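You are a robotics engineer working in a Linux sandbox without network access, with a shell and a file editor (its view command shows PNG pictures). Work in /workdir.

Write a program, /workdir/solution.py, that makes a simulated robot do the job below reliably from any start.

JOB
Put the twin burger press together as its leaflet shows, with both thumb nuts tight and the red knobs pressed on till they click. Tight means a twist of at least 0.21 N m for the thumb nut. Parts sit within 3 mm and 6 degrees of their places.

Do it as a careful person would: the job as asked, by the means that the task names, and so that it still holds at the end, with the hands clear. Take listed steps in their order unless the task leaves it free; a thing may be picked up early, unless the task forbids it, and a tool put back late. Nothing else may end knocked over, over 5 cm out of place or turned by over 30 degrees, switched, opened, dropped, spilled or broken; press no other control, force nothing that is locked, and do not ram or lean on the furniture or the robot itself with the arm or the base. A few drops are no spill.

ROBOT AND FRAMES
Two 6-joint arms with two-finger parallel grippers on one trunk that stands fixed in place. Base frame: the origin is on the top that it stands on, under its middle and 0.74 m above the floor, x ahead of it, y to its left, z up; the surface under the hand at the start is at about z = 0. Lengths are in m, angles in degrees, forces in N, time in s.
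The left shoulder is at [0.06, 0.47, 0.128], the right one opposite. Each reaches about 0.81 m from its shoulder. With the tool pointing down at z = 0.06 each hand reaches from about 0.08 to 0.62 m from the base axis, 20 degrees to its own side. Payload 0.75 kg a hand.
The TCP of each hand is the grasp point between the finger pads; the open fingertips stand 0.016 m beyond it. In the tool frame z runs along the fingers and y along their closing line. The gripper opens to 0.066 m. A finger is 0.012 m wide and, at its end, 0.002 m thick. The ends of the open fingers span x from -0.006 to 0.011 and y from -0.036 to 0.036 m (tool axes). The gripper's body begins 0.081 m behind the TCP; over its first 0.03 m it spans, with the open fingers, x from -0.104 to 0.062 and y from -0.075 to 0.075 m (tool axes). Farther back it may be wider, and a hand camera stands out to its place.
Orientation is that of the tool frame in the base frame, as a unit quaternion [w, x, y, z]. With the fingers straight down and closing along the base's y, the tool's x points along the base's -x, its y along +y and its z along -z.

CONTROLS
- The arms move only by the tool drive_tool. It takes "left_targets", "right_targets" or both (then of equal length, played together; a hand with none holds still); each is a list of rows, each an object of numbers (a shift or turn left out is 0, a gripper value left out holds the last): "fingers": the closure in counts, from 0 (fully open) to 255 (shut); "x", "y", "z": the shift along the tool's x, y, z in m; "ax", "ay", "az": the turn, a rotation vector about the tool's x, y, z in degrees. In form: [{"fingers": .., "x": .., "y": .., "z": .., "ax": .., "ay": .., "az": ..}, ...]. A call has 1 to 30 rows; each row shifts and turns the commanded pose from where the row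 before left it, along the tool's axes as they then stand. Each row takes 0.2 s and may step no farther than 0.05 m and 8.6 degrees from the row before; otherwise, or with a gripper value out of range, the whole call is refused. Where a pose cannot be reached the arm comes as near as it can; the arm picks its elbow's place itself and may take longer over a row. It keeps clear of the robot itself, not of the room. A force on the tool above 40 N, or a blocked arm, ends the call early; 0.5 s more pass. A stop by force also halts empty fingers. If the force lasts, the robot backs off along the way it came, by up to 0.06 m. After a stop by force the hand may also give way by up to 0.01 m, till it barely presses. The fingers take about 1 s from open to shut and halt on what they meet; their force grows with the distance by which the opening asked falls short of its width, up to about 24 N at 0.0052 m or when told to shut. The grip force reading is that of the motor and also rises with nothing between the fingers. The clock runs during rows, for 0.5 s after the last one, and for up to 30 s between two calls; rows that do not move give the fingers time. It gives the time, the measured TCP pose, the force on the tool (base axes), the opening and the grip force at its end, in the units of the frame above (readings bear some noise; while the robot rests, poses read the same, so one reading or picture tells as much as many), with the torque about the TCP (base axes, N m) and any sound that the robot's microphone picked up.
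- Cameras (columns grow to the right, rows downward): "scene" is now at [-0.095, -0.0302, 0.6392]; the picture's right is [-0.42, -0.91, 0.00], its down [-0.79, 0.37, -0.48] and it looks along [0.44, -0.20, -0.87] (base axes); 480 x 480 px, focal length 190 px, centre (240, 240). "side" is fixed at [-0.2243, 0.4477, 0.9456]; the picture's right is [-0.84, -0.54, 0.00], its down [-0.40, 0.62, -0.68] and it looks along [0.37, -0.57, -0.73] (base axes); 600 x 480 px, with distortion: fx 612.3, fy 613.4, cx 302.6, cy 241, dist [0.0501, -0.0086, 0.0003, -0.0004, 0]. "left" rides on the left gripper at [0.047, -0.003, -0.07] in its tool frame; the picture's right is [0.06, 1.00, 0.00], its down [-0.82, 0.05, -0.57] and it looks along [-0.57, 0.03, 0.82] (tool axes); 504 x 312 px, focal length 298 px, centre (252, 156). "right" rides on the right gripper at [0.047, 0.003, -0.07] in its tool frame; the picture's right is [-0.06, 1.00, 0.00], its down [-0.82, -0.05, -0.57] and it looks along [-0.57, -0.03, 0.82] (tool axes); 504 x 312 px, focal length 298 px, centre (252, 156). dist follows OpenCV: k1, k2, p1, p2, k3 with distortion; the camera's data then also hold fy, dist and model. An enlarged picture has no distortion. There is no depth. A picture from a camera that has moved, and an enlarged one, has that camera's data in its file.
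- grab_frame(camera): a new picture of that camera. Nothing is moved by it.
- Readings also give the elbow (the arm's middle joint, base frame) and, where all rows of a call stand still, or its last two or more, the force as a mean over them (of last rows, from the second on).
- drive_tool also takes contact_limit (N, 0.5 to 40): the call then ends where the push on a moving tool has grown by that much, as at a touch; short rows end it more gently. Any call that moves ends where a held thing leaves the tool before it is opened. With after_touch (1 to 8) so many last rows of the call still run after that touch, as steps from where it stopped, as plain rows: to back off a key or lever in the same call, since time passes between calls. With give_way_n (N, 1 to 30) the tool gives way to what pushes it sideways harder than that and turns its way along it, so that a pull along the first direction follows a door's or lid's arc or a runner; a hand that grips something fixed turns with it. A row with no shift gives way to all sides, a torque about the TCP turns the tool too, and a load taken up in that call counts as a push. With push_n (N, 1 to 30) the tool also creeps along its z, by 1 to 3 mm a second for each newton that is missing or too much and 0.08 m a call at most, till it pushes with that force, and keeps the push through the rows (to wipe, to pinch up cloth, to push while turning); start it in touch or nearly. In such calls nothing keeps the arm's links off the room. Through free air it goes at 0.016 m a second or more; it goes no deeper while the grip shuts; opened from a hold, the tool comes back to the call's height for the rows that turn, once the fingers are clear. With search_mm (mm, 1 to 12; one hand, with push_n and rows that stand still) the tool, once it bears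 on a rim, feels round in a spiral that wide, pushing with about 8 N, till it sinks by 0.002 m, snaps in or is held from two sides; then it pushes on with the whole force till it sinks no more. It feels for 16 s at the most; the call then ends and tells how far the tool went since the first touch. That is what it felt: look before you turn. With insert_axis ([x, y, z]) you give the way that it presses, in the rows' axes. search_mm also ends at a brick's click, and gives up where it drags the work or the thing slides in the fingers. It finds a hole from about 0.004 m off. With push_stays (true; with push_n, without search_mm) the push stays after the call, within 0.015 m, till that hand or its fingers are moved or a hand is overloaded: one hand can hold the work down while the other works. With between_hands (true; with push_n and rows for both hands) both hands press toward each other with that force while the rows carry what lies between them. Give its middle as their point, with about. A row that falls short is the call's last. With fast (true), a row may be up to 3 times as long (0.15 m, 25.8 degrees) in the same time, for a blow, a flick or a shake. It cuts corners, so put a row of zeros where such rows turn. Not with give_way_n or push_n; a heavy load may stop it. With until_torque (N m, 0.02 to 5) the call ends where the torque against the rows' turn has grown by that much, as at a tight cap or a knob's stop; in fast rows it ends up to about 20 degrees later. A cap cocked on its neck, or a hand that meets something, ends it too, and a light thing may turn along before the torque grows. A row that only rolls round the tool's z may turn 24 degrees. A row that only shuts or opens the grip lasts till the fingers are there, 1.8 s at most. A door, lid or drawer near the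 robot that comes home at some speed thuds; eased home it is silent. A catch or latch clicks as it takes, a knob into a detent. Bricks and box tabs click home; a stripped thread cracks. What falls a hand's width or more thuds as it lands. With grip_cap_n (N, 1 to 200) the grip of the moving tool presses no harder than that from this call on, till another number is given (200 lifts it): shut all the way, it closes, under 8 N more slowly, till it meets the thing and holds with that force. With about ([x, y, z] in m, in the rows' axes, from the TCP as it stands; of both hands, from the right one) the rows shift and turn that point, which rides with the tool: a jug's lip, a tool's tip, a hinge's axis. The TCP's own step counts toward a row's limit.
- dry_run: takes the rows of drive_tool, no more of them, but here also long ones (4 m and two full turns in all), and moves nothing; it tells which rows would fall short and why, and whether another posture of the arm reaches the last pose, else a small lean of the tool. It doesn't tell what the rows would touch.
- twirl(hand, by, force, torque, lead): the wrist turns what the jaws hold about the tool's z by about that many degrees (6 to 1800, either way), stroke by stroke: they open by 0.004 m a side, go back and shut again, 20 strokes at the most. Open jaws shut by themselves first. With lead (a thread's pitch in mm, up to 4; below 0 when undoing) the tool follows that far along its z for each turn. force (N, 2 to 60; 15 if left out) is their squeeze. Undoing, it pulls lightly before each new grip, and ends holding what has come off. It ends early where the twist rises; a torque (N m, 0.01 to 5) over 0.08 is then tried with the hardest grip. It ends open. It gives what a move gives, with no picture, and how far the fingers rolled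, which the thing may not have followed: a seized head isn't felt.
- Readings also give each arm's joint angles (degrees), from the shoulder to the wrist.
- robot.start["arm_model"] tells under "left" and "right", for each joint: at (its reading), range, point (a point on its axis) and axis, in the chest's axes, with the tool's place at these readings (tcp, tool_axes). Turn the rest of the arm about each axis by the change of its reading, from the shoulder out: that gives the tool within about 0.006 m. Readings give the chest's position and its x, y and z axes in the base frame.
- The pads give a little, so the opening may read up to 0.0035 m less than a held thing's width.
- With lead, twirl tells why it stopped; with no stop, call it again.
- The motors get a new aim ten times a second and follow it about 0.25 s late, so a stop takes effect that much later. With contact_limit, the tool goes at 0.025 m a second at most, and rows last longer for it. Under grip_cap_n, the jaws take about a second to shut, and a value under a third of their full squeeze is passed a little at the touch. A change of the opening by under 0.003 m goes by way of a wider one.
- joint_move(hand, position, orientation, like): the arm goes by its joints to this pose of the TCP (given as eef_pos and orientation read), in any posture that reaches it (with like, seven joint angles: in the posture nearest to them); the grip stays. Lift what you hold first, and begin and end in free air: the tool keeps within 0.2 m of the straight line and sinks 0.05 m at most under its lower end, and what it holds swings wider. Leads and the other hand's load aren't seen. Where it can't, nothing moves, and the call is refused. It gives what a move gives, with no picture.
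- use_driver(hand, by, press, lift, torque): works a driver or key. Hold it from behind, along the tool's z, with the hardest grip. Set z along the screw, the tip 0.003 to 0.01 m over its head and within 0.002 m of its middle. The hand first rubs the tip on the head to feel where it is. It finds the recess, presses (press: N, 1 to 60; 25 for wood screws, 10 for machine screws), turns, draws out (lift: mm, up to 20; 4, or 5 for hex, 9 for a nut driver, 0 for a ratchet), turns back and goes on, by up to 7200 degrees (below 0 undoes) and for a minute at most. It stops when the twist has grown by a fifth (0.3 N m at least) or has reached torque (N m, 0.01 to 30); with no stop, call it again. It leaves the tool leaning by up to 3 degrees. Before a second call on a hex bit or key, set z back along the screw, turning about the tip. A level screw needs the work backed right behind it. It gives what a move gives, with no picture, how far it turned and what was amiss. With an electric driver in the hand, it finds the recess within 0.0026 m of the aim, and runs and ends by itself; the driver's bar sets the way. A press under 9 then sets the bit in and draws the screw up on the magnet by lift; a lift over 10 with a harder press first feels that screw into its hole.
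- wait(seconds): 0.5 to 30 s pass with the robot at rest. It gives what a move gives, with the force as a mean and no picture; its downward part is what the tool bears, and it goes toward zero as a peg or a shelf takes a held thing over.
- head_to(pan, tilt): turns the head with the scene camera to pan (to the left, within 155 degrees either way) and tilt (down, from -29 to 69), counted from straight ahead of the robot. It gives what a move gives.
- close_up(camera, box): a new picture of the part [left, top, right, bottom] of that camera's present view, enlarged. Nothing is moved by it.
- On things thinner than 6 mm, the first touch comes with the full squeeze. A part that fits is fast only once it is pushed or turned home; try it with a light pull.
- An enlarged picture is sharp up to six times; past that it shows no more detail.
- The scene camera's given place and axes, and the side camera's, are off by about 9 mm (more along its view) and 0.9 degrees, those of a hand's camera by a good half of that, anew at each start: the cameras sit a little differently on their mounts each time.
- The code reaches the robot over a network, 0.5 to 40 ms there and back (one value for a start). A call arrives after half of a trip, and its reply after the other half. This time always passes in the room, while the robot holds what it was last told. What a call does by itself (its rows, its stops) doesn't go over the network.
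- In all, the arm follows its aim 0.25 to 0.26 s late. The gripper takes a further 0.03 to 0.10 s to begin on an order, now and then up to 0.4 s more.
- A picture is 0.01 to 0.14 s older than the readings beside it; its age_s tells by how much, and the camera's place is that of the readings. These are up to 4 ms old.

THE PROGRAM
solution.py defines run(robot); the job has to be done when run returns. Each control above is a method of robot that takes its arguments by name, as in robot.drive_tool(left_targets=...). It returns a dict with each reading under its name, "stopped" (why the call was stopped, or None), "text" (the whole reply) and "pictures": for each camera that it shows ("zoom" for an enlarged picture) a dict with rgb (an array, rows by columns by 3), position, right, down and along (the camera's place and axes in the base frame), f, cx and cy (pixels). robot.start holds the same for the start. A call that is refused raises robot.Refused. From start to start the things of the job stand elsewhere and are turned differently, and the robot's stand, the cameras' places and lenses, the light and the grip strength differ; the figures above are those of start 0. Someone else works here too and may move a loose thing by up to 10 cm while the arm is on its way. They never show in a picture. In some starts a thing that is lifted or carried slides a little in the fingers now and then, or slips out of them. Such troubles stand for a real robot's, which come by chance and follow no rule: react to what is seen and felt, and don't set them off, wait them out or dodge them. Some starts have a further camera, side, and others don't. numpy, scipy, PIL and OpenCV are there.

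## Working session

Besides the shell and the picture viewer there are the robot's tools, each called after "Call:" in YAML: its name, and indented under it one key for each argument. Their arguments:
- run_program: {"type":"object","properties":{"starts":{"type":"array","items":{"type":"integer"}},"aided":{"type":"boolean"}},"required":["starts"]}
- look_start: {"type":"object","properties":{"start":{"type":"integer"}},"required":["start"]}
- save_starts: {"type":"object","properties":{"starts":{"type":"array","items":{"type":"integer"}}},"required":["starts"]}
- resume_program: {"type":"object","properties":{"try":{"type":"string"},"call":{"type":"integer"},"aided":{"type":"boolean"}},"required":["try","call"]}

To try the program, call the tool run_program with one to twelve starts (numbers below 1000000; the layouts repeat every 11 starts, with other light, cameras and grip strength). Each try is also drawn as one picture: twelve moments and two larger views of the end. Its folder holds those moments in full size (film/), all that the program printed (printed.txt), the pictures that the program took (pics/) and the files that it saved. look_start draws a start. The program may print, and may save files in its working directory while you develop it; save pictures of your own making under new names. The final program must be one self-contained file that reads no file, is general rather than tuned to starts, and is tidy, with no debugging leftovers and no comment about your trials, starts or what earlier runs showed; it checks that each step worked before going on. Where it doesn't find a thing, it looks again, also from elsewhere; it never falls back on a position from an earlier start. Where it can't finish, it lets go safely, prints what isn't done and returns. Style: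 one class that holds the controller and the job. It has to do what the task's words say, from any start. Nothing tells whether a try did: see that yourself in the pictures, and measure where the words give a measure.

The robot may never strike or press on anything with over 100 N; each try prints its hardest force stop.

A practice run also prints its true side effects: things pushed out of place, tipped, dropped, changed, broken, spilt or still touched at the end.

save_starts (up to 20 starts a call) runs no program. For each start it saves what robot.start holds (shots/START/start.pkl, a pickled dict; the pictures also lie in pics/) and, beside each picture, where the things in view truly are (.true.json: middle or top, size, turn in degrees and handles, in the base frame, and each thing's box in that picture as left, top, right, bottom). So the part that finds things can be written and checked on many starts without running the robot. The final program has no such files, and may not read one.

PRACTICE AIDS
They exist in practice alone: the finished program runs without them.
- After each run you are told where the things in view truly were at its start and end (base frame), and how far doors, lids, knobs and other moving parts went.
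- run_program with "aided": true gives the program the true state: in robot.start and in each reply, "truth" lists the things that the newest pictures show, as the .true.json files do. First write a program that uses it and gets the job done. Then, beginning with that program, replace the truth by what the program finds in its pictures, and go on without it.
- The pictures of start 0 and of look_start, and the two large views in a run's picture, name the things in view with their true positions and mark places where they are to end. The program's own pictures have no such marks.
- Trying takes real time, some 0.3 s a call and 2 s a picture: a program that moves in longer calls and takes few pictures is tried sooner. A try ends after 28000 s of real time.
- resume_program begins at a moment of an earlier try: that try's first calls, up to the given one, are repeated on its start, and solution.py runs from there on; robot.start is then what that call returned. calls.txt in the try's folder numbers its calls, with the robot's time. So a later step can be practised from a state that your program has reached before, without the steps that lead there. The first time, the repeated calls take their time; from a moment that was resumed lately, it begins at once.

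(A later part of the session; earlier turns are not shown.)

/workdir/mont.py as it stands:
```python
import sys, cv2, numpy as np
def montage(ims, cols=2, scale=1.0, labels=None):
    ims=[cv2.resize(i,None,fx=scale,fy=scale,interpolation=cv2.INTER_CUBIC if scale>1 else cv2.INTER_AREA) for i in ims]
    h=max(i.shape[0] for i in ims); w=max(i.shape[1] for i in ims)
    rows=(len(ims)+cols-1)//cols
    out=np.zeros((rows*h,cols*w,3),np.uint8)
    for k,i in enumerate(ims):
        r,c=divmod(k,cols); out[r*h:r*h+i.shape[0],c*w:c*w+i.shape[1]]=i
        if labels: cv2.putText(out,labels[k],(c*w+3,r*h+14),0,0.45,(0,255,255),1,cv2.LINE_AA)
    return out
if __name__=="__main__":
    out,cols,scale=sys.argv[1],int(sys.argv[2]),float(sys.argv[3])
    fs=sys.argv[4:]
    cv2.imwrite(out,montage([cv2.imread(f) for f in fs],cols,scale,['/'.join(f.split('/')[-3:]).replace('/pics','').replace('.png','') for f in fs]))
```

```bash
cd /workdir; d=$(ls -d runs/* | tail -1); ls $d $d/pics | head -60; cut -c1-1500 $d/printed.txt
```

```text
runs/004_start0:
calls.txt
film
film.png
pics
printed.txt
solution.py

runs/004_start0/pics:
000_left.json
000_left.png
000_right.json
000_right.png
000_scene.json
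000_scene.png
000_side.json
000_side.png
047_right.json
047_right.png
048_zoom.json
048_zoom.png
049_zoom.json
049_zoom.png
/workdir/runs/004_start0 ['.link', 'solution.py', 'printed.txt', 'pics'] True 2
['Refused', 'start']
[{'name': 'press base', 'centre': [0.265, -0.21, 0.051], 'size': [0.21, 0.09, 0.102], 'yaw': -90.0, 'tilt': 0, 'foot_top_z': [0.0, 0.102]}, {'name': 'press bridge', 'centre': [0.089, -0.279, 0.005], 'size': [0.204, 0.028, 0.01], 'yaw': -180.0, 'tilt': 0, 'foot_top_z': [0.0, 0.01]}, {'name': 'mould ring', 'centre': [0.319, 0.08, 0.016], 'size': [0.06, 0.06, 0.032], 'yaw': -7.0, 'tilt': 0, 'foot_top_z': [0.0, 0.032]}, {'name': 'mould disc', 'centre': [0.33, -0.006, 0.005], 'size': [0.052, 0.052, 0.01], 'yaw': 10.0, 'tilt': 0, 'foot_top_z': [0.0, 0.01]}, {'name': 'press plunger', 'centre': [0.136, -0.077, 0.047], 'size': [0.052, 0.052, 0.094], 'yaw': 132.0, 'tilt': 0, 'foot_top_z': [0.0, 0.095]}, {'name': 'mould ring', 'centre': [0.159, 0.114, 0.016], 'size': [0.06, 0.06, 0.032], 'yaw': -7.0, 'tilt': 0, 'foot_top_z': [0.0, 0.032]}, {'name': 'mould disc', 'centre': [0.109, -0.2, 0.005], 'size': [0.052, 0.052, 0.01], 'yaw': -34.0, 'tilt': 0, 'foot_top_z': [0.0, 0.01]}, {'name': 'press plunger', 'centre': [0.235, -0.411, 0.047], 'size': [0.052, 0.052, 0.094], 'yaw': -27.0, 'tilt': 0, 'foot_top_z': [0.0, 0.095]}, {'name': 'thumb nut', 'centre': [0.318, -0.45, 0.008], 'size': [0.03, 0.03, 0.015], 'yaw': -168.0, 'tilt': 0, 'foot_top_z': [0.0, 0.015]}, {'name': 'push knob', 'centre': [0.382, -0.3, 0.013], 'size': [0.032, 0.032, 0.026], 'yaw': -65.0, 'tilt': 0, 'foot_top_z': [0.0, 0.026]}, {'name': 'thumb nut', 'centre': [0.036, -0.345, 0.008], 'size': [0.03, 0.03, 0.015], 'yaw': -17.0,
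start 0.0 [0.3414, -0.4575, 0.3216] [-0.004, -0.001, 1.0, -0.002] F [0.8, -0.1, -0.2] q [2.6, -11.9, 0.0, 85.0, -0.1, 107.4, 2.5] None ['scene', 'right', 'left', 'side']
still 1.0 [0.3414, -0.4574, 0.3216] [-0.004, -0.001, 1.0, -0.001] F [-0.1, -0.3, -1.4] q [2.6, -11.9, 0.0, 85.0, -0.1, 107.4, 2.5] None []
clock: 1.0
left_eef_pos: [0.3961, 0.4703, 0.2049]
left_orientation: [-0.003, 0.001, 1.0, -0.001]
left_contact_force: [0.4, 0.2, 0.6]
left_mean force: [-0.07, 0.17, 0.03]
left_ft_torque: [0.01, 0.02, 0.03]
left_grip_width: 0.066
left_gripper_force: 0.0
left_joint angles: [-0.1, -3.9, 0.0, 99.0, 0.1, 85.4, -0.2]
left_elbow: [0.099, 0.4701, 0.4311]
right_eef_pos: [0.3414, -0.4574, 0.3216]
right_orientation: [-0.004, -0.001, 1.0, -0.001]
right_contact_force: [-0.1, -0.3, -1.4]
right_mean force: [-0.46, -0.14, -0.73]
right_ft_torque: [-0.01, -0.06, -0.01]
right_grip_width: 0.066
right_gripper_force: 0.1
right_joint angles: [2.6, -11.9, 0.0, 85.0, -0.1, 107.4, 2.5]
right_elbow: [0.056, -0.47, 0.4341]
right joints allow a turn about the tool's z of: [170.0, -170.0]
chest position: [-0.0001, 0.0002, 0.1279]
chest axes: [[1.0, 0.0, 0.0], [0.0, 1.0, 0.0], [0.0, 0.0, 1.0]]
head pan, tilt: [-24.9, 61.0]
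dict_keys(['stopped', 'text', 'clock', 'left_eef_pos', 'left_orientation', 'left_contact_force', 'left_mean force', 'left_ft_torque', 'left_grip_width', 'left_gripper_force', 'left_joint angles', 'left_elbow', 'right_eef_pos', 'right_orientation', 'right_contact_force', 'right_mean force', 'right_ft_torque', 'right_grip_width', 'right_gripper_force', 'right_joint angles', 'right_elbow', "right joints allow a turn about the tool's z of", 'chest position', 'chest axes', 'head pan, tilt', 'truth', 'pictures']) 0.7425172328948975
mv 3.1 [0.2434, -0.2199, 0.2034] [-0.001, 0.0, 1.0, -0.002] F [-0.6, -1.0, 0.7] q [53.7, -8.9, 0.0, 104.8, 0.0, 84.4, 53.6] None []
2.116055488586426
[{'name': 'press base', 'centre': [0.265, -0.21, 0.051], 'size': [0.21, 0.09, 0.102], 'yaw': -90.0, 'tilt': 0, 'foot_top_z': [0.0, 0.102]}, {'name': 'press bridge', 'centre': [0.089, -0.279, 0.005], 'size': [0.204, 0.028, 0.01], 'yaw': -180.0, 'tilt': 0, 'foot_top_z': [0.0, 0.01]}, {'name': 'mould ring', 'centre': [0.319, 0.08, 0.016], 'size': [0.06, 0.06, 0.032], 'yaw': -7.0, 'tilt': 0, 'foot_top_z': [0.0, 0.032]}, {'name': 'mould disc', 'centre': [0.33, -0.006, 0.005], 'size': [0.052, 0.052, 0.01], 'yaw': 10.0, 'tilt': 0, 'foot_top_z': [0.0, 0.01]}, {'name': 'press plunger', 'centre': [0.136, -0.077, 0.047], 'size': [0.052, 0.052, 0.094], 'yaw': 132.0, 'tilt': 0, 'foot_top_z': [0.0, 0.095]}, {'name': 'mould ring', 'centre': [0.159, 0.114, 0.016], 'size': [0.06, 0.06, 0.032], 'yaw': -7.0, 'tilt': 0, 'foot_top_z': [0.0, 0.032]}, {'name': 'mould disc', 'centre': [0.109, -0.2, 0.005], 'size': [0.052, 0.052, 0.01], 'yaw': -34.0, 'tilt': 0, 'foot_top_z': [0.0, 0.01]}, {'name': 'press plunger', 'centre': [0.235, -0.411, 0.047], 'size': [0.052, 0.052, 0.094], 'yaw': -27.0, 'tilt': 0, 'foot_top_z': [0.0, 0.095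]}, {'name': 'thumb nut', 'centre': [0.318, -0.45, 0.008], 'size': [0.03, 0.03, 0.015], 'yaw': -168.0, 'tilt': 0, 'foot_top_z': [0.0, 0.015]}, {'name': 'push knob', 'centre': [0.382, -0.3, 0.013], 'size': [0.032, 0.032, 0.026], 'yaw': -65.0, 'tilt': 0, 'foot_top_z': [0.0, 0.026]}, {'name': 'thumb nut', 'centre': [0.036, -0.345, 0.008], 'size': [0.03, 0.03, 0.015], 'yaw': -17.0,
still 4.0 [0.243, -0.2192, 0.2028] [-0.001, -0.001, 1.0, -0.002] F [0.5, -0.8, 0.1] q [53.9, -8.8, 0.0, 104.8, 0.0, 84.3, 53.7] None []
still 4.9 [0.243, -0.2192, 0.2028] [-0.001, -0.001, 1.0, -0.002] F [-0.7, -1.4, 0.0] q [53.9, -8.8, 0.0, 104.8, 0.0, 84.3, 53.7] None []
still 5.8 [0.243, -0.219, 0.2027] [-0.001, -0.001, 1.0, -0.002] F [0.6, -1.0, 0.2] q [53.9, -8.8, 0.0, 104.8, 0.0, 84.2, 53.8] None []
3.865807294845581
x1 6.5 [0.243, -0.219, 0.2026] [-0.001, -0.001, 1.0, -0.002] F [-1.2, -0.8, 1.5] q [53.9, -8.7, 0.0, 104.8, 0.0, 84.2, 53.8] None []
x1 7.2 [0.2425, -0.2182, 0.2023] [-0.001, -0.001, 1.0, -0.002] F [0.7, 0.7, 0.7] q [54.1, -8.7, 0.0, 104.8, 0.0, 84.2, 53.9] None []
x1 7.9 [0.2424, -0.2183, 0.2021] [-0.001, -0.001, 1.0, -0.002] F [-0.2, -1.0, 1.0] q [54.1, -8.7, 0.0, 104.8, 0.0, 84.2, 53.9] None []
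x1 8.6 [0.2412, -0.2176, 0.202] [-0.001, -0.001, 1.0, -0.002] F [-0.1, -0.2, 0.5] q [54.4, -8.7, 0.0, 104.8, 0.0, 84.2, 54.2] None []
x1 9.5 [0.2406, -0.2178, 0.2012] [-0.002, -0.001, 1.0, -0.003] F [0.5, 0.8, 1.2] q [54.4, -8.7, 0.0, 105.0, 0.0, 84.2, 54.3] None []
x1 10.2 [0.2399, -0.2176, 0.2011] [0.0, -0.002, 1.0, -0.004] F [1.2, 0.8, 1.3] q [54.7, -8.7, 0.0, 105.0, -0.3, 84.2, 54.5] None []
x-1 10.9 [0.2398, -0.2177, 0.2009] [0.0, -0.002, 1.0, -0.004] F [1.7, 0.3, 1.7] q [54.7, -8.7, 0.0, 105.0, -0.3, 84.2, 54.5] None []
x-1 11.6 [0.2398, -0.2178, 0.2009] [0.0, -0.002, 1.0, -0.005] F [-0.4, 0.2, -0.2] q [54.7, -8.7, 0.0, 105.0, -0.3, 84.2, 54.5] None []
x-1 12.3 [0.2404, -0.2181, 0.2008] [0.0, -0.001, 1.0, -0.005] F [-0.8, 1.4, -0.7] q [54.6, -8.7, 0.0, 105.0, -0.3, 84.2, 54.5] None []
x-1 13.0 [0.2409, -0.2185, 0.2008] [0.0, -0.001, 1.0, -0.005] F [-1.0, -1.1, -0.5] q [54.5, -8.7, 0.0, 105.0, -0.3, 84.2, 54.4] None []
x-1 13.7 [0.2415, -0.2188, 0.2008] [0.0, -0.001, 1.0, -0.005] F [-1.1, -2.3, -1.3] q [54.4, -8.7, 0.0, 105.0, -0.3, 84.2, 54.3] None []
x-1 14.4 [0.2428, -0.2194, 0.2009] [0.0, -0.001, 1.0, -0.005] F [-0.9, -1.4, -0.1] q [54.1, -8.7, 0.0, 105.0, -0.3, 84.2, 54.0] None []
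y1 15.2 [0.2429, -0.2193, 0.201] [0.0, -0.001, 1.0, -0.004] F [-1.5, -2.7, -1.2] q [54.1, -8.7, 0.0, 105.0, -0.3, 84.2, 54.0] None []
y1 15.9 [0.243, -0.2185, 0.2015] [0.0, -0.001, 1.0, -0.004] F [-1.1, -2.2, -1.7] q [54.2, -8.6, 0.0, 104.8, -0.3, 84.2, 54.0] None []
y1 16.6 [0.2431, -0.2177, 0.2007] [0.0, -0.002, 1.0, -0.005] F [-0.8, -2.3, -1.2] q [54.2, -8.4, 0.0, 104.7, -0.3, 84.2, 54.0] None []
y1 17.3 [0.2434, -0.2166, 0.2009] [0.0, -0.002, 1.0, -0.004] F [-1.8, -3.0, -1.9] q [54.3, -8.2, 0.0, 104.5, -0.3, 84.2, 54.1] None []
y1 18.0 [0.2437, -0.2154, 0.2013] [0.0, -0.002, 1.0, -0.004] F [-1.2, -2.6, -1.3] q [54.4, -8.0, 0.0, 104.2, -0.3, 84.2, 54.2] None []
y1 18.7 [0.2429, -0.2145, 0.2006] [0.0, -0.002, 1.0, -0.005] F [-1.6, -1.9, -1.5] q [54.6, -7.9, 0.0, 104.2, -0.3, 84.2, 54.4] None []
y-1 19.4 [0.2429, -0.2144, 0.2007] [0.0, -0.002, 1.0, -0.005] F [-1.3, -0.9, -1.4] q [54.6, -7.9, 0.0, 104.2, -0.3, 84.2, 54.4] None []
y-1 20.1 [0.2435, -0.2147, 0.2007] [0.0, -0.001, 1.0, -0.005] F [-0.4, -0.5, -0.9] q [54.5, -7.9, 0.0, 104.2, -0.3, 84.2, 54.4] None []
y-1 20.9 [0.2436, -0.2147, 0.2008] [0.0, -0.001, 1.0, -0.005] F [-0.7, -0.5, -0.5] q [54.5, -7.9, 0.0, 104.1, -0.3, 84.2, 54.4] None []
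y-1 21.6 [0.2444, -0.2154, 0.2007] [0.0, -0.001, 1.0, -0.005] F [0.1, -0.2, 0.2] q [54.3, -7.9, 0.0, 104.1, -0.3, 84.2, 54.2] None []
y-1 22.3 [0.2445, -0.2155, 0.2006] [0.0, -0.001, 1.0, -0.005] F [0.5, 1.6, 0.6] q [54.3, -7.9, 0.0, 104.2, -0.3, 84.2, 54.2] None []
y-1 23.0 [0.2447, -0.2158, 0.2005] [0.0, -0.001, 1.0, -0.005] F [0.6, 0.8, 0.6] q [54.2, -7.9, 0.0, 104.2, -0.3, 84.2, 54.2] None []
z1 23.7 [0.2445, -0.217, 0.1993] [-0.002, -0.001, 1.0, -0.008] F [1.1, 1.9, 1.5] q [54.1, -7.9, 0.0, 104.4, -0.3, 84.3, 54.1] None []
z1 24.4 [0.2443, -0.2174, 0.1983] [-0.002, -0.001, 1.0, -0.008] F [1.4, 2.2, 0.9] q [54.1, -7.9, 0.0, 104.6, -0.3, 84.1, 54.0] None []
z1 25.1 [0.2444, -0.2168, 0.1973] [-0.001, -0.001, 1.0, -0.007] F [1.1, 1.2, 2.0] q [54.1, -7.9, 0.0, 104.8, -0.3, 83.8, 54.0] None []
z1 25.8 [0.2443, -0.2175, 0.1964] [-0.002, -0.001, 1.0, -0.008] F [1.0, 1.2, 1.6] q [54.1, -7.9, 0.0, 105.0, -0.3, 83.7, 54.0] None []
z1 26.6 [0.2447, -0.217, 0.1957] [-0.001, -0.001, 1.0, -0.006] F [1.7, 1.4, 2.1] q [54.1, -7.9, 0.0, 105.2, -0.3, 83.4, 54.0] None []
z1 27.3 [0.2445, -0.2175, 0.1944] [-0.001, -0.001, 1.0, -0.007] F [1.0, 1.2, 1.5] q [54.1, -7.9, 0.0, 105.4, -0.3, 83.2, 54.0] None []
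z-1 28.0 [0.2444, -0.2176, 0.1943] [-0.001, -0.001, 1.0, -0.007] F [0.5, 0.9, -0.1] q [54.1, -7.9, 0.0, 105.4, -0.3, 83.2, 54.0] None []
z-1 28.7 [0.2444, -0.2176, 0.1943] [-0.001, -0.001, 1.0, -0.007] F [0.5, 0.5, -0.4] q [54.1, -7.9, 0.0, 105.4, -0.3, 83.2, 54.0] None []
z-1 29.4 [0.2441, -0.218, 0.1944] [-0.002, -0.001, 1.0, -0.008] F [0.3, 0.4, -0.5] q [54.1, -7.9, 0.0, 105.4, -0.3, 83.4, 54.0] None []
z-1 30.1 [0.2438, -0.2185, 0.1945] [-0.002, -0.001, 1.0, -0.01] F [-1.2, -1.3, -1.5] q [54.1, -7.9, 0.0, 105.4, -0.3, 83.6, 54.0] None []
z-1 30.8 [0.2432, -0.2191, 0.1947] [-0.004, -0.001, 1.0, -0.01] F [-0.7, -1.3, -1.3] q [54.1, -7.9, 0.0, 105.4, -0.3, 83.8, 54.0] None []
z-1 31.5 [0.2432, -0.2189, 0.1961] [-0.004, -0.001, 1.0, -0.01] F [-0.8, -1.6, -1.7] q [54.1, -7.9, 0.0, 105.1, -0.3, 84.1, 54.0] None []
24.68056607246399
dict_keys(['stopped', 'text', 'taken', 'truth', 'pictures']) taken [{'name': 'press base', 'centre': [0.265, -0.21, 0.051], 'size': [0.21, 0.09, 0.102], 'yaw': -90.0, 'tilt': 0, 'foot_top_z': [0.0, 0.102]}, {'name': 'press bridge', 'centre': [0.089, -0.279, 0.005], 'size': [0.204, 0.028, 0.01], 'yaw': -180.0, 'tilt': 0, 'foot_top_z': [0.0, 0.01]}, {'name': 'mould ring', 'centre': [0.319, 0.08, 0.016], 'size': [0.06, 0.06, 0.032], 'yaw': -7.0, 'tilt': 0, 'foot_top_z': [0.0, 0.032]}, {'name': 'mould disc', 'centre': [0.33, -0.006, 0.005], 'size': [0.052, 0.052, 0.01], 'yaw': 10.0, 'tilt': 0, 'foot_top_z': [0.0, 0.01]}, {'name': 'press plunger', 'centre': [0.136, -0.077, 0.047], 'size': [0.052, 0.052, 0.094], 'yaw': 132.0, 'tilt': 0, 'foot_top_z': [0.0, 0.095]}, {'name': 'mould ring', 'centre': [0.159, 0.114, 0.016], 'size': [0.06, 0.06, 0.032], 'yaw': -7.0, 'tilt': 0, 'foot_top_z': [0.0, 0.032]}, {'name': 'mould disc', 'centre': [0.109, -0.2, 0.005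], 'size': [0.052, 0.052, 0.01], 'yaw': -34.0, 'tilt': 0, 'foot_top_z': [0.0, 0.01]}, {'name': 'press plunger', 'centre': [0.235, -0.411, 0.047], 'size': [0.052, 0.052, 0.094], 'yaw': -27.0, 'tilt': 0, 'foot_top_z': [0.0, 0.095]}, {'name': 'thumb nut', 'centre': [0.318, -0.45, 0.008], 'size': [0.03, 0.03, 0.015], 'yaw': -168.0, 'tilt': 0, 'foot_top_z': [0.0, 0.015]}, {'name': 'push knob', 'centre': [0.382, -0.3, 0.013], 'size': [0.032, 0.032, 0.026], 'yaw': -65.0, 'tilt': 0, 'foot_top_z': [0.0, 0.026]}, {'name': 'thumb nut', 'centre':
25.397077083587646
3.00 times; it has an f, cx and cy of its own (312, 504, 3)
25.888018131256104
3.12 times; it has an f, cx and cy of its own (312, 504, 3)
26.304081678390503
right hand would fall short: row 1, 2, 3 (row 1: the arm is stretched; short by 0.041 m and 0.0 degrees; no clear posture reaches the last pose from here) dict_keys(['stopped', 'text', 'right hand would fall short', 'truth', 'pictures'])
clock: 33.1
left_eef_pos: [0.3957, 0.47, 0.2043]
left_orientation: [-0.003, 0.001, 1.0, -0.001]
left_contact_force: [-0.4, -0.6, -0.1]
left_mean force: [0.3, -0.08, 0.15]
left_ft_torque: [0.01, 0.0, 0.01]
left_grip_width: 0.066
left_gripper_force: 0.1
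left_joint angles: [0.0, -4.0, 0.0, 99.3, 0.1, 85.2, -0.2]
left_elbow: [0.0979, 0.4699, 0.431]
right_eef_pos: [0.2434, -0.2187, 0.1966]
right_orientation: [-0.004, -0.001, 1.0, -0.01]
right_contact_force: [-1.3, -1.2, -1.7]
right_mean force: [-0.65, -1.08, -1.73]
right_ft_torque: [0.06, -0.01, -0.05]
right_grip_width: 0.066
right_gripper_force: 0.0
right_joint angles: [54.1, -7.9, 0.0, 105.0, -0.3, 84.1, 54.0]
right_elbow: [0.07, -0.4559, 0.433]
chest position: [-0.0001, 0.0002, 0.1279]
chest axes: [[1.0, 0.0, 0.0], [0.0, 1.0, 0.0], [0.0, 0.0, 1.0]]
head pan, tilt: [-24.9, 61.0]
clock: 34.2
left_eef_pos: [0.3957, 0.47, 0.2043]
left_orientation: [-0.003, 0.001, 1.0, -0.001]
left_contact_force: [0.2, -0.2, 0.6]
left_mean force: [0.12, -0.03, -0.04]
left_ft_torque: [-0.01, 0.01, 0.0]
left_grip_width: 0.066
left_gripper_force: 0.0
left_joint angles: [0.0, -4.0, 0.0, 99.3, 0.1, 85.2, -0.2]
left_elbow: [0.0979, 0.4699, 0.431]
right_eef_pos: [0.244, -0.2187, 0.1967]
right_orientation: [-0.004, 0.0, 1.0, -0.009]
right_contact_force: [-0.3, -0.1, -0.7]
right_mean force: [-0.46, -0.14, -0.77]
right_ft_torque: [0.0, -0.01, -0.02]
right_grip_width: 0.0329
right_gripper_force: 0.0
right_joint angles: [53.9, -7.9, 0.0, 105.0, -0.2, 84.1, 53.8]
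right_elbow: [0.07, -0.4559, 0.433]
right joints allow a turn about the tool's z of: [120.0, -220.0]
chest position: [-0.0001, 0.0002, 0.1279]
chest axes: [[1.0, 0.0, 0.0], [0.0, 1.0, 0.0], [0.0, 0.0, 1.0]]
head pan, tilt: [-24.9, 61.0]
clock: 35.3
left_eef_pos: [0.3957, 0.47, 0.2043]
left_orientation: [-0.003, 0.001, 1.0, -0.001]
left_contact_force: [0.7, 0.6, 1.5]
left_mean force: [0.22, -0.1, 0.08]
left_ft_torque: [0.01, 0.05, 0.01]
left_grip_width: 0.066
left_gripper_force: 0.0
left_joint angles: [0.0, -4.0, 0.0, 99.3, 0.1, 85.2, -0.2]
left_elbow: [0.0979, 0.4699, 0.431]
right_eef_pos: [0.2437, -0.2196, 0.197]
right_orientation: [-0.004, 0.0, 1.0, -0.011]
right_contact_force: [-0.1, -1.7, -1.2]
right_mean force: [-0.27, -1.16, -1.51]
right_ft_torque: [0.08, 0.0, 0.0]
right_grip_width: 0.0
right_gripper_force: 18.7
right_joint angles: [54.0, -7.9, 0.0, 104.9, -0.3, 84.4, 53.9]
right_elbow: [0.07, -0.4559, 0.433]
right joints allow a turn about the tool's z of: [120.0, -220.0]
chest position: [-0.0001, 0.0002, 0.1279]
chest axes: [[1.0, 0.0, 0.0], [0.0, 1.0, 0.0], [0.0, 0.0, 1.0]]
head pan, tilt: [-24.9, 61.0]
```

```bash
cd /workdir; P=runs/004_start0/pics; python3 mont.py tmp/a.png 2 1.4 $P/047_right.png $P/048_zoom.png $P/049_zoom.png $P/000_right.png; cat $P/047_right.json $P/048_zoom.json $P/049_zoom.json; python3 -c "import mujoco; print(mujoco.__version__)"; python3 - <<'EOF'
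import json,glob
S={}
for f in glob.glob('shots/*/pics/*.true.json'):
    for t in json.load(open(f))['things']:
        S.setdefault(t['name'],set()).add((tuple(t['size']),tuple(t['foot_top_z']),tuple(k for k in t if k not in('box',))))
for k,v in S.items(): print(k,[x[:2] for x in v])
EOF
```

```text
{"position": [0.1979, -0.2143, 0.2663], "right": [0.0579, 0.998, -0.0229], "down": [0.8211, -0.0346, 0.5698], "along": [0.5679, -0.0518, -0.8215], "f": 298.2, "cx": 252.0, "cy": 156.0, "age_s": 0.051}{"position": [0.1979, -0.2143, 0.2663], "right": [0.0579, 0.998, -0.0229], "down": [0.8211, -0.0346, 0.5698], "along": [0.5679, -0.0518, -0.8215], "f": 894.7, "cx": 252.0, "cy": 468.0, "age_s": 0.028}{"position": [0.1979, -0.2143, 0.2663], "right": [0.0579, 0.998, -0.0229], "down": [0.8211, -0.0346, 0.5698], "along": [0.5679, -0.0518, -0.8215], "f": 930.5, "cx": 358.1, "cy": 486.7, "age_s": 0.038}3.10.0
press base [((0.21, 0.09, 0.102), (0.0, 0.102))]
press bridge [((0.204, 0.028, 0.01), (0.0, 0.01))]
mould ring [((0.06, 0.06, 0.032), (0.0, 0.032))]
mould disc [((0.052, 0.052, 0.01), (0.0, 0.01))]
press plunger [((0.052, 0.052, 0.094), (0.0, 0.095))]
thumb nut [((0.03, 0.03, 0.015), (0.0, 0.015))]
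push knob [((0.032, 0.032, 0.026), (0.0, 0.026))]
mustard jar [((0.056, 0.056, 0.106), (0.0, 0.106))]
pump stand [((0.164, 0.131, 0.04), (0.0, 0.04))]
sauce pump leaflet [((0.42, 0.193, 0.265), (0.0, 0.265))]
pump barrel [((0.038, 0.038, 0.121), (0.006, 0.127))]
pump spout [((0.028, 0.081, 0.022), (0.0, 0.022))]
pump plunger [((0.022, 0.022, 0.109), (0.006, 0.115))]
ketchup jar [((0.056, 0.056, 0.106), (0.0, 0.106))]
drip pan [((0.136, 0.04, 0.016), (0.0, 0.016))]
valve ball [((0.014, 0.014, 0.014), (0.012, 0.026))]
burger press leaflet [((0.42, 0.193, 0.265), (0.0, 0.265))]
```

View /workdir/tmp/a.png

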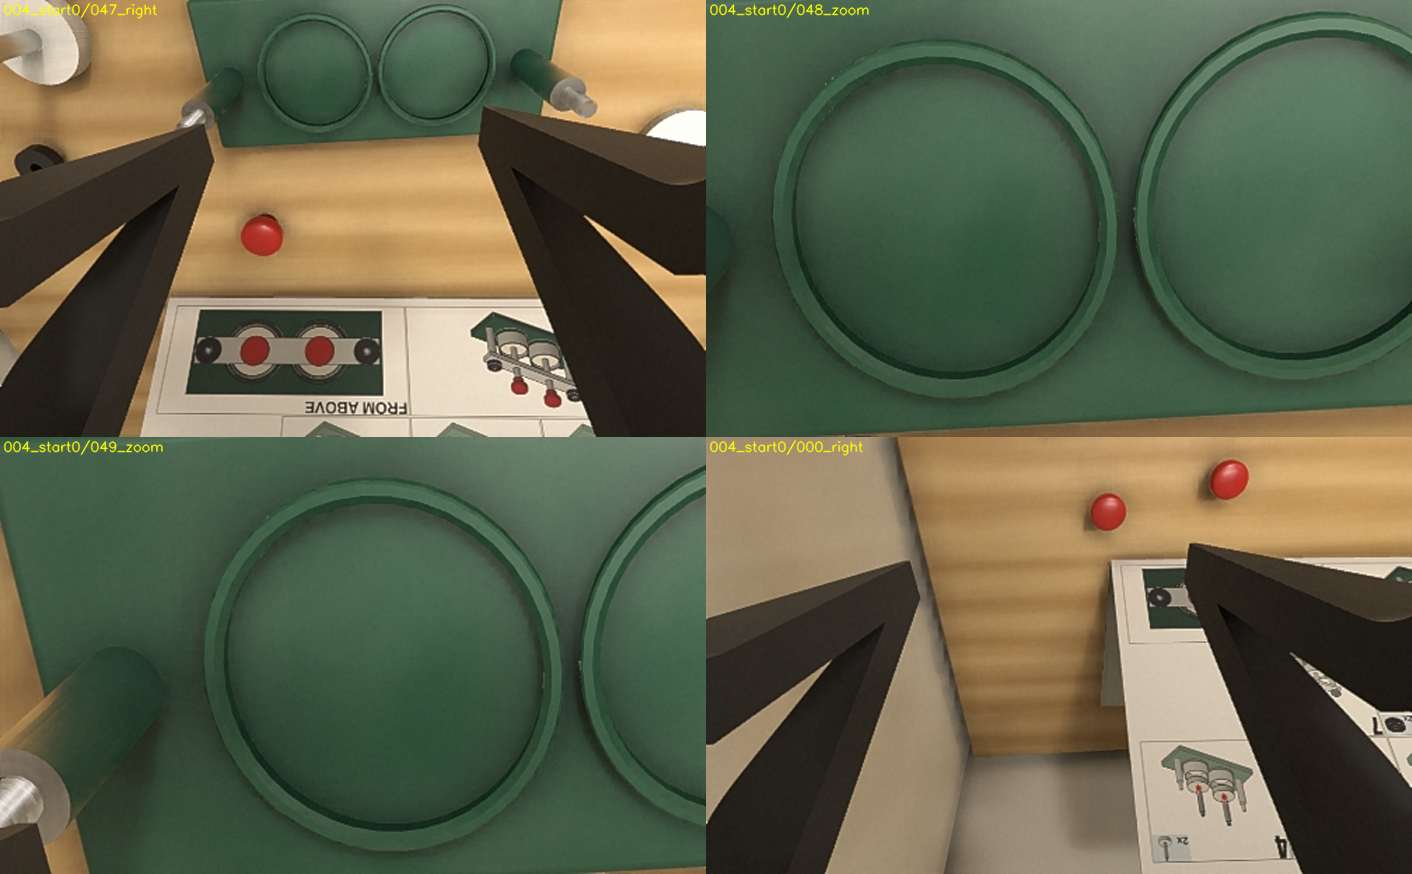

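```bash
cd /workdir; df -h . | tail -1; mkdir -p dev; cat > dev/lab.py <<'EOF'
import numpy as np, pickle, cv2
from scipy.spatial.transform import Rotation as Rot
def Rv(v): return Rot.from_rotvec(v).as_matrix()
def Rz(a): return Rv([0,0,a])
def Ry(a): return Rv([0,a,0])
def Rx(a): return Rv([a,0,0])
def rv(R): return Rot.from_matrix(R).as_rotvec()
def Rq(q): return Rot.from_quat([q[1],q[2],q[3],q[0]]).as_matrix()
D=np.pi/180
SH={'right':np.array([0.06,-0.47,0.128]),'left':np.array([0.06,0.47,0.128])}
SG={'right':np.ones(6),'left':np.array([-1,1,1,-1,1,-1.])}
L1=0.30585;A1=np.arctan2(0.05955,0.3);L2=0.3;L3=0.2
def fk(h,q,full=False):
    R1=Rz(q[0]);R2=R1@Ry(q[1]);R3=R2@Ry(q[2]);R4=R3@Rz(q[3]);R5=R4@Ry(q[4]);R6=R5@Rz(q[5])
    e=SH[h]+R2@[0.05955,0,0.3];w=e+R3[:,2]*L2;p=w+R6[:,2]*L3
    if full: return p,R6,[SH[h],SH[h],e,w,w,w],[R1[:,2],R2[:,1],R3[:,1],R4[:,2],R5[:,1],R6[:,2]]
    return p,R6
def ik(h,p,R):
    w=p-L3*R[:,2]-SH[h];q1=np.arctan2(w[1],w[0]);r=np.hypot(w[0],w[1]);d=np.hypot(r,w[2])
    c=np.clip((d*d-L1*L1-L2*L2)/(2*L1*L2),-1,1);b=np.arccos(c)
    a=np.arctan2(r,w[2])-np.arctan2(L2*np.sin(b),L1+L2*np.cos(b))
    q2=a-A1;q3=b+A1
    M=(Rz(q1)@Ry(q2+q3)).T@R
    return np.array([q1,q2,q3,np.arctan2(M[1,2],M[0,2]),np.arccos(np.clip(M[2,2],-1,1)),np.arctan2(M[2,1],-M[2,0])])
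def down(yaw): return Rz(yaw*D)@Ry(np.pi)
class Lab:
    def __init__(s,robot):
        s.r=robot;s.st=dict(robot.start);s.log=[];s.f=open('log.txt','w',buffering=1);s.n=0
    def say(s,*a): print(*a,file=s.f)
    def call(s,name,**k):
        r=getattr(s.r,name)(**k);s.n+=1
        if 'clock' in r: s.st=r
        s.log.append((name,k,{a:b for a,b in r.items() if a not in('pictures','truth')}))
        return r
    def pose(s,h): return np.array(s.st[h+'_eef_pos']),Rq(s.st[h+'_orientation'])
    def q(s,h): return np.delete(np.array(s.st[h+'_joint angles']),2)*D*SG[h]
    def rows(s,P,Rs):
        out=[]
        for i in range(1,len(P)):
            d=Rs[i-1].T@(P[i]-P[i-1]);a=rv(Rs[i-1].T@Rs[i])/D
            out.append(dict(zip(['x','y','z','ax','ay','az'],map(float,[*d,*a]))))
        return out
    def drive(s,h,rows,**k):
        for i in range(0,len(rows),30):
            r=s.call('drive_tool',**{h+'_targets':rows[i:i+30]},**k)
            if r['stopped']: s.say('STOP',r['stopped']);break
        return r
    def line(s,h,p,R,v=0.025,**k):
        p0,R0=s.pose(h);a=rv(R0.T@R);n=int(max(np.linalg.norm(p-p0)/v,np.linalg.norm(a)/D/6))+1
        t=np.arange(n+1)/n
        return s.drive(h,s.rows([p0+(p-p0)*u for u in t],[R0@Rv(a*u) for u in t]),**k)
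    def arc(s,h,p,R):
        p=np.array(p,float);p0,R0=s.pose(h);q0=ik(h,p0,R0);q1=ik(h,p,R)
        n=int(max(np.linalg.norm(p-p0)*1.4/0.03,np.abs(q1-q0).sum()/D/9))+1
        T=[fk(h,q0+(q1-q0)*u) for u in np.arange(n+1)/n]
        return s.drive(h,s.rows([t[0] for t in T],[t[1] for t in T]))
    def go(s,h,p,R,n=1):
        s.arc(h,p,R)
        for i in range(n): s.line(h,np.array(p),R)
    def pic(s,cam,box=None,tag=''):
        if box is None: p=s.call('grab_frame',camera=cam)['pictures'][cam]
        else: p=s.call('close_up',camera=cam,box=[float(b) for b in box])['pictures']['zoom']
        p=dict(p);p['cam']=cam;p['tag']=tag;p['st']={a:b for a,b in s.st.items() if a not in('pictures','truth','arm_model','text')}
        q=dict(p);q['rgb']=cv2.imencode('.png',p['rgb'])[1]
        s.log.append(('pic',None,q));return p
    def save(s): pickle.dump(s.log,open('log.pkl','wb'))
def project(p,X):
    d=np.asarray(X,float)-p['position'];z=d@p['along']
    return np.stack([p['cx']+p['f']*(d@p['right'])/z,p['cy']+p['f']*(d@p['down'])/z],-1)
def loadpics(run):
    out=[]
    for n,k,r in pickle.load(open(run+'/log.pkl','rb')):
        if n=='pic':
            r=dict(r);r['rgb']=cv2.imdecode(r['rgb'],1);out.append(r)
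    return out
EOF
cat > solution.py <<'EOF'
import sys; sys.path.insert(0,'/workdir/dev')
from lab import *
def run(robot):
    s=Lab(robot);h='right'
    T={}
    for t in robot.start['truth']: T.setdefault(t['name'],[]).append(np.array(t['centre']))
    def look(c,yaw,z,lean=0,back=0.03,tag='',zoom=None):
        R=down(yaw)@Ry(-lean*D)
        p=np.array([c[0],c[1],c[2]])-R[:,2]*z+R[:,0]*back
        s.go(h,p,R,0)
        s.call('wait',seconds=0.6)
        s.say(tag,p.round(3),s.pose(h)[0],(s.q(h)/D).round(1),(ik(h,*s.pose(h))/D).round(1),(fk(h,s.q(h))[0]-s.pose(h)[0]).round(4))
        f=s.pic(h,tag=tag)
        for X,w in zoom or []:
            u=project(f,X);u=np.clip(u,[w,w*.62],[504-w,312-w*.62])
            s.pic(h,[u[0]-w,u[1]-w*.62,u[0]+w,u[1]+w*.62],tag=tag)
    b=T['press base'][0]*[1,1,0]
    try:
        for yaw,z,lean,back in [(0,.2,0,.06),(0,.15,0,.04),(45,.2,0,.06),(90,.2,0,.06),(135,.2,0,.06),(180,.2,0,.06),(90,.15,0,.04),(-45,.2,0,.06),(-90,.2,0,.06),(0,.2,20,.03),(0,.2,-20,.03),(0,.28,0,.08),(60,.2,20,.04),(60,.2,-20,.04),(0,.2,0,.06)]:
            look(b,yaw,z,lean,back,'base',[(b+[0,.06,.05],90),(b+[0,-.06,.05],90)])
        s.go(h,[.3,-.3,.2],down(0),0)
        for k,yaw in [(1,0),(1,90)]:
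            c=T['press plunger'][k];look(c,yaw,.10,0,0.0,'plunger',[(c,100),(c+[0,0,.04],50)])
        c=T['thumb nut'][0];look(c,0,.15,0,0.02,'nut');look(c,-20,.07,0,0.0,'nut',[(c,70)])
        c=T['push knob'][1];look(c,0,.12,0,0.02,'knob');look(c,0,.05,15,0.0,'knob',[(c,70)])
        s.go(h,[.3,-.35,.2],down(0),0);s.go(h,[.15,-.27,.2],down(90),0)
        c=T['press bridge'][0];look(c+[.03,0,0],90,.14,0,0.0,'bridge',[(c+[.06,0,0],90),(c+[-.06,0,0],90)])
        c=T['mould disc'][1];look(c,90,.07,0,0.0,'disc',[(c,100)])
        s.go(h,[.15,-.2,.2],down(60),0);s.go(h,[.3,-.05,.2],down(60),0)
        c=T['mould disc'][0];look(c,60,.07,0,0.0,'disc',[(c,100)])
        c=T['mould ring'][0];look(c,60,.08,20,0.0,'ring',[(c,120)])
        s.go(h,[.3,-.15,.2],down(60),0)
        s.call('head_to',pan=-15,tilt=48)
        f=s.pic('scene');u=project(f,s.pose(h)[0]+[0,0,.08]);s.pic('scene',[u[0]-70,u[1]-70,u[0]+70,u[1]+70],'hand')
        f=s.pic('side');u=project(f,s.pose(h)[0]+[0,0,.08]);s.pic('side',[u[0]-120,u[1]-100,u[0]+120,u[1]+100],'hand')
        s.go(h,[.3,-.15,.2],down(150),0);s.pic('side',[u[0]-120,u[1]-100,u[0]+120,u[1]+100],'hand')
        s.go(h,[.3,-.15,.2],down(-30),0);s.pic('side',[u[0]-120,u[1]-100,u[0]+120,u[1]+100],'hand')
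        for g in (0,60,120,180,230,255):
            s.drive(h,[{'fingers':g}]);s.pic(h,tag='fingers');s.pic(h,[126,20,378,176],tag='fingers')
    finally: s.save()
EOF
```

```text
/dev/vda        252G  1.4G   80G   2% /
```

Call:
run_program:
  starts: [0]
  aided: true

```text
start 0: the program ran to its end; ended at 129 s after 149 calls; force stops 0; side effects: none; picture: runs/005_start0/film.png
truly, at the start (base frame, m): press base middle [0.265, -0.21, 0.051], turned -90.0 degrees; press bridge middle [0.089, -0.279, 0.005], turned -180.0 degrees; mould ring middle [0.319, 0.08, 0.016], turned -7.0 degrees; mould disc middle [0.33, -0.006, 0.005], turned 10.0 degrees; press plunger middle [0.136, -0.077, 0.047], turned 132.0 degrees; mould ring middle [0.159, 0.114, 0.016], turned -7.0 degrees; mould disc middle [0.109, -0.2, 0.005], turned -34.0 degrees; press plunger middle [0.235, -0.411, 0.047], turned -27.0 degrees; thumb nut middle [0.318, -0.45, 0.008], turned -168.0 degrees; push knob middle [0.382, -0.3, 0.013], turned -65.0 degrees; thumb nut middle [0.036, -0.345, 0.008], turned -17.0 degrees; push knob middle [0.403, -0.405, 0.013], turned 122.0 degrees; mustard jar middle [0.29, 0.565, 0.053], turned -93.0 degrees; pump stand middle [0.283, 0.41, 0.02], turned -90.0 degrees; sauce pump leaflet middle [0.599, 0.41, 0.133], turned -90.0 degrees; pump barrel middle [0.369, 0.265, 0.067], turned 90.0 degrees
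truly, at the end (base frame, m): press base middle [0.265, -0.21, 0.051], turned -90.0 degrees; press bridge middle [0.089, -0.279, 0.005], turned -180.0 degrees; mould ring middle [0.319, 0.08, 0.016], turned -7.0 degrees; mould disc middle [0.33, -0.006, 0.005], turned 10.0 degrees; press plunger middle [0.136, -0.077, 0.047], turned 132.0 degrees; mould ring middle [0.159, 0.114, 0.016], turned -7.0 degrees; mould disc middle [0.109, -0.2, 0.005], turned -34.0 degrees; press plunger middle [0.235, -0.411, 0.047], turned -27.0 degrees; thumb nut middle [0.318, -0.45, 0.008], turned -168.0 degrees; push knob middle [0.382, -0.3, 0.013], turned -65.0 degrees; thumb nut middle [0.036, -0.345, 0.008], turned -17.0 degrees; push knob middle [0.403, -0.405, 0.013], turned 122.0 degrees; mustard jar middle [0.29, 0.565, 0.053], turned -93.0 degrees; pump stand middle [0.283, 0.41, 0.02], turned -90.0 degrees; sauce pump leaflet middle [0.599, 0.41, 0.133], turned -90.0 degrees; pump barrel middle [0.369, 0.265, 0.067], turned 90.0 degrees
```

```bash
cd /workdir; d=$(ls -d runs/* | tail -1); ls $d; cat $d/log.txt
```

```text
calls.txt
film
film.png
log.pkl
log.txt
pics
printed.txt
solution.py
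base [ 0.205 -0.21   0.2  ] [ 0.206  -0.21    0.2035] [ 61.  -11.3 107.1  -0.4  84.1  60.9] [ 61.  -11.3 107.1  -0.5  84.2  61. ] [-0.0001  0.0003  0.    ]
base [ 0.225 -0.21   0.15 ] [ 0.2245 -0.2085  0.1497] [ 58.1  -7.7 113.9  -0.4  73.2  58.2] [ 58.1  -7.8 113.9  -0.4  73.2  58.3] [-0.0001  0.0001 -0.0001]
base [ 0.223 -0.252  0.2  ] [ 0.223  -0.2528  0.1882] [ 52.9 -14.3 113.1   0.3  83.6   7.7] [ 52.9 -14.4 113.1   0.3  83.6   7.9] [ 0.0001  0.0001 -0.0005]
base [ 0.265 -0.27   0.2  ] [ 0.2645 -0.2714  0.2065] [ 44.  -14.5 109.7   0.2  83.7 -45.8] [ 44.  -14.5 109.6   0.2  83.8 -45.9] [ 0.0001 -0.     -0.0003]
base [ 0.307 -0.252  0.2  ] [ 0.3057 -0.2527  0.2016] [ 41.5  -6.  102.    0.   83.6 -93.7] [ 41.5  -5.9 101.8   0.   83.7 -93.8] [-0.0003 -0.0002 -0.0004]
base [ 0.325 -0.21   0.2  ] [ 0.3265 -0.2107  0.2007] [ 4.420e+01  2.500e+00  9.230e+01 -1.000e-01  8.510e+01 -1.355e+02] [  44.2    2.4   92.2    0.    85.2 -135.4] [ 0.0003 -0.0003 -0.0007]
base [ 0.265 -0.25   0.15 ] [ 0.268  -0.2485  0.1447] [ 4.690e+01 -7.200e+00  1.144e+02 -1.000e-01  7.400e+01 -4.360e+01] [ 4.690e+01 -7.200e+00  1.143e+02 -1.000e-01  7.410e+01 -4.360e+01] [-0.0001  0.0001 -0.0003]
base [ 0.223 -0.168  0.2  ] [ 0.2208 -0.1703  0.2047] [ 62.   -4.2  99.4  -0.3  83.7 107.1] [ 62.   -4.2  99.4  -0.4  83.7 107.2] [-0.0002  0.     -0.0003]
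base [ 0.265 -0.15   0.2  ] [ 0.263  -0.1493  0.2001] [ 57.7   4.1  90.3   0.   85.8 147.3] [ 5.770e+01  4.200e+00  9.020e+01 -1.000e-01  8.590e+01  1.473e+02] [-0.0003 -0.0001 -0.0001]
base [ 0.168 -0.21   0.178] [ 0.169  -0.2074  0.1742] [ 81.1 -15.4 119.1 -20.4  75.1  87. ] [ 81.2 -15.5 119.1 -20.4  75.1  87.1] [ 0.0003 -0.0001 -0.0004]
base [ 0.305 -0.21   0.198] [ 0.3044 -0.2106  0.2011] [39.5  8.9 86.2 13.2 99.7 39.5] [39.5  8.8 86.1 13.2 99.7 39.4] [-0.0003  0.0001 -0.0008]
base [ 0.185 -0.21   0.28 ] [ 0.1889 -0.2063  0.2768] [ 63.9 -11.1  92.9   0.   99.3  63.6] [ 64.  -11.1  92.9  -0.   99.4  63.7] [ 0.0003  0.0001 -0.0001]
STOP stopped in row 16 (right hand): the arm was blocked (upper arm on something outside); the commanded pose is now the measured one
base [ 0.212 -0.302  0.174] [ 0.2077 -0.2567  0.208 ] [ 52.4 -22.9 117.    3.8  79.6  17.2] [ 52.5 -23.  117.    3.7  79.6  17.3] [ 0.0002  0.0001 -0.0003]
base [ 0.28  -0.183  0.202] [ 0.2787 -0.1815  0.204 ] [ 53.9  13.6  78.9  -2.  106.8  -6. ] [ 53.9  13.6  78.8  -2.  106.9  -5.9] [ 0.      0.0001 -0.0001]
base [ 0.205 -0.21   0.2  ] [ 0.2089 -0.2086  0.1952] [ 60.5  -9.7 107.2  -0.2  83.9  59.6] [ 60.5  -9.7 107.1  -0.2  83.9  59.6] [-0.0002 -0.     -0.0006]
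plunger [ 0.235 -0.411  0.147] [ 0.2363 -0.4107  0.1472] [ 17.7 -31.9 134.9   0.9  76.6  17.6] [ 17.6 -32.  134.8   0.9  76.6  17.6] [-0.0003  0.0001 -0.0005]
plunger [ 0.235 -0.411  0.147] [ 0.2345 -0.4117  0.1473] [ 18.7 -32.3 135.1  -0.2  76.8 -71.3] [ 1.86e+01 -3.22e+01  1.35e+02 -1.00e-01  7.69e+01 -7.12e+01] [-0.      0.     -0.0004]
nut [ 0.298 -0.45   0.158] [ 0.2941 -0.45    0.1587] [  4.8 -22.1 125.6   0.   76.3   4. ] [  4.9 -22.2 125.6  -0.   76.2   4.1] [-0.0002 -0.0004 -0.0004]
nut [ 0.318 -0.45   0.078] [ 0.3226 -0.4491  0.0823] [  4.4 -10.5 131.    0.2  59.3  24.5] [  4.4 -10.6 131.    0.2  59.3  24.6] [-0.0004 -0.0001 -0.0007]
knob [ 0.383 -0.405  0.133] [ 0.3791 -0.4085  0.1283] [ 10.8  -2.8 112.8   0.2  70.4  11.4] [ 10.8  -2.9 112.8   0.2  70.5  11.4] [ 0.0004  0.0001 -0.0003]
knob [ 0.39  -0.405  0.061] [ 0.3933 -0.4032  0.0633] [ 13.4  -2.8 128.3  -5.4  39.9  16.6] [ 13.4  -2.8 128.3  -5.5  39.9  16.7] [ 0.0001  0.0002 -0.    ]
STOP stopped in row 11 (right hand): the arm was blocked (upper arm on something outside); the commanded pose is now the measured one
STOP stopped in row 3 (right hand): the arm was blocked (upper arm on something outside); the commanded pose is now the measured one
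bridge [ 0.119 -0.279  0.145] [ 0.2006 -0.2813  0.1947] [ 53.9 -22.7 119.1  -0.7  84.1  -8.4] [ 53.9 -22.7 119.1  -0.7  84.2  -8.3] [ 0.0002  0.0002 -0.0004]
disc [ 0.109 -0.2    0.075] [ 0.1116 -0.1973  0.0821] [ 79.6  -8.3 128.6  -0.5  58.9  -9.9] [ 79.7  -8.2 128.6  -0.6  58.9  -9.7] [-0.     -0.0001  0.    ]
disc [ 0.33  -0.006  0.075] [ 0.3323 -0.004   0.0742] [59.7 41.4 56.3  0.1 82.5 -0.6] [59.7 41.3 56.3  0.1 82.5 -0.6] [-0.0003  0.0001 -0.0007]
ring [0.305 0.056 0.091] [0.3058 0.0557 0.0691] [65.5 36.9 67.2 -2.1 58.   6. ] [65.5 36.9 67.2 -2.  58.   6. ] [ 0.0005 -0.0003 -0.0002]
```

```bash
cd /workdir; cat > dev/show.py <<'EOF'
import sys; sys.path.insert(0,'/workdir');sys.path.insert(0,'/workdir/dev')
from lab import *; from mont import montage
run,out,cols,scale=sys.argv[1],sys.argv[2],int(sys.argv[3]),float(sys.argv[4])
P=loadpics(run); sel=[]
for a in sys.argv[5:]:
    if a[0].isdigit():
        r=[int(x) for x in a.split(':')]; sel+=[r[0]] if len(r)==1 else list(range(*r))
    else: sel+=[i for i,p in enumerate(P) if p['tag']==a]
sel=[i for i in sel if i<len(P)]
cv2.imwrite(out,montage([P[i]['rgb'][...,::-1] for i in sel],cols,scale,[f"{i} {P[i]['tag']}" for i in sel]))
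EOF
python3 dev/show.py runs/005_start0 tmp/a.png 3 1 hand
```

```text
(no output)
```

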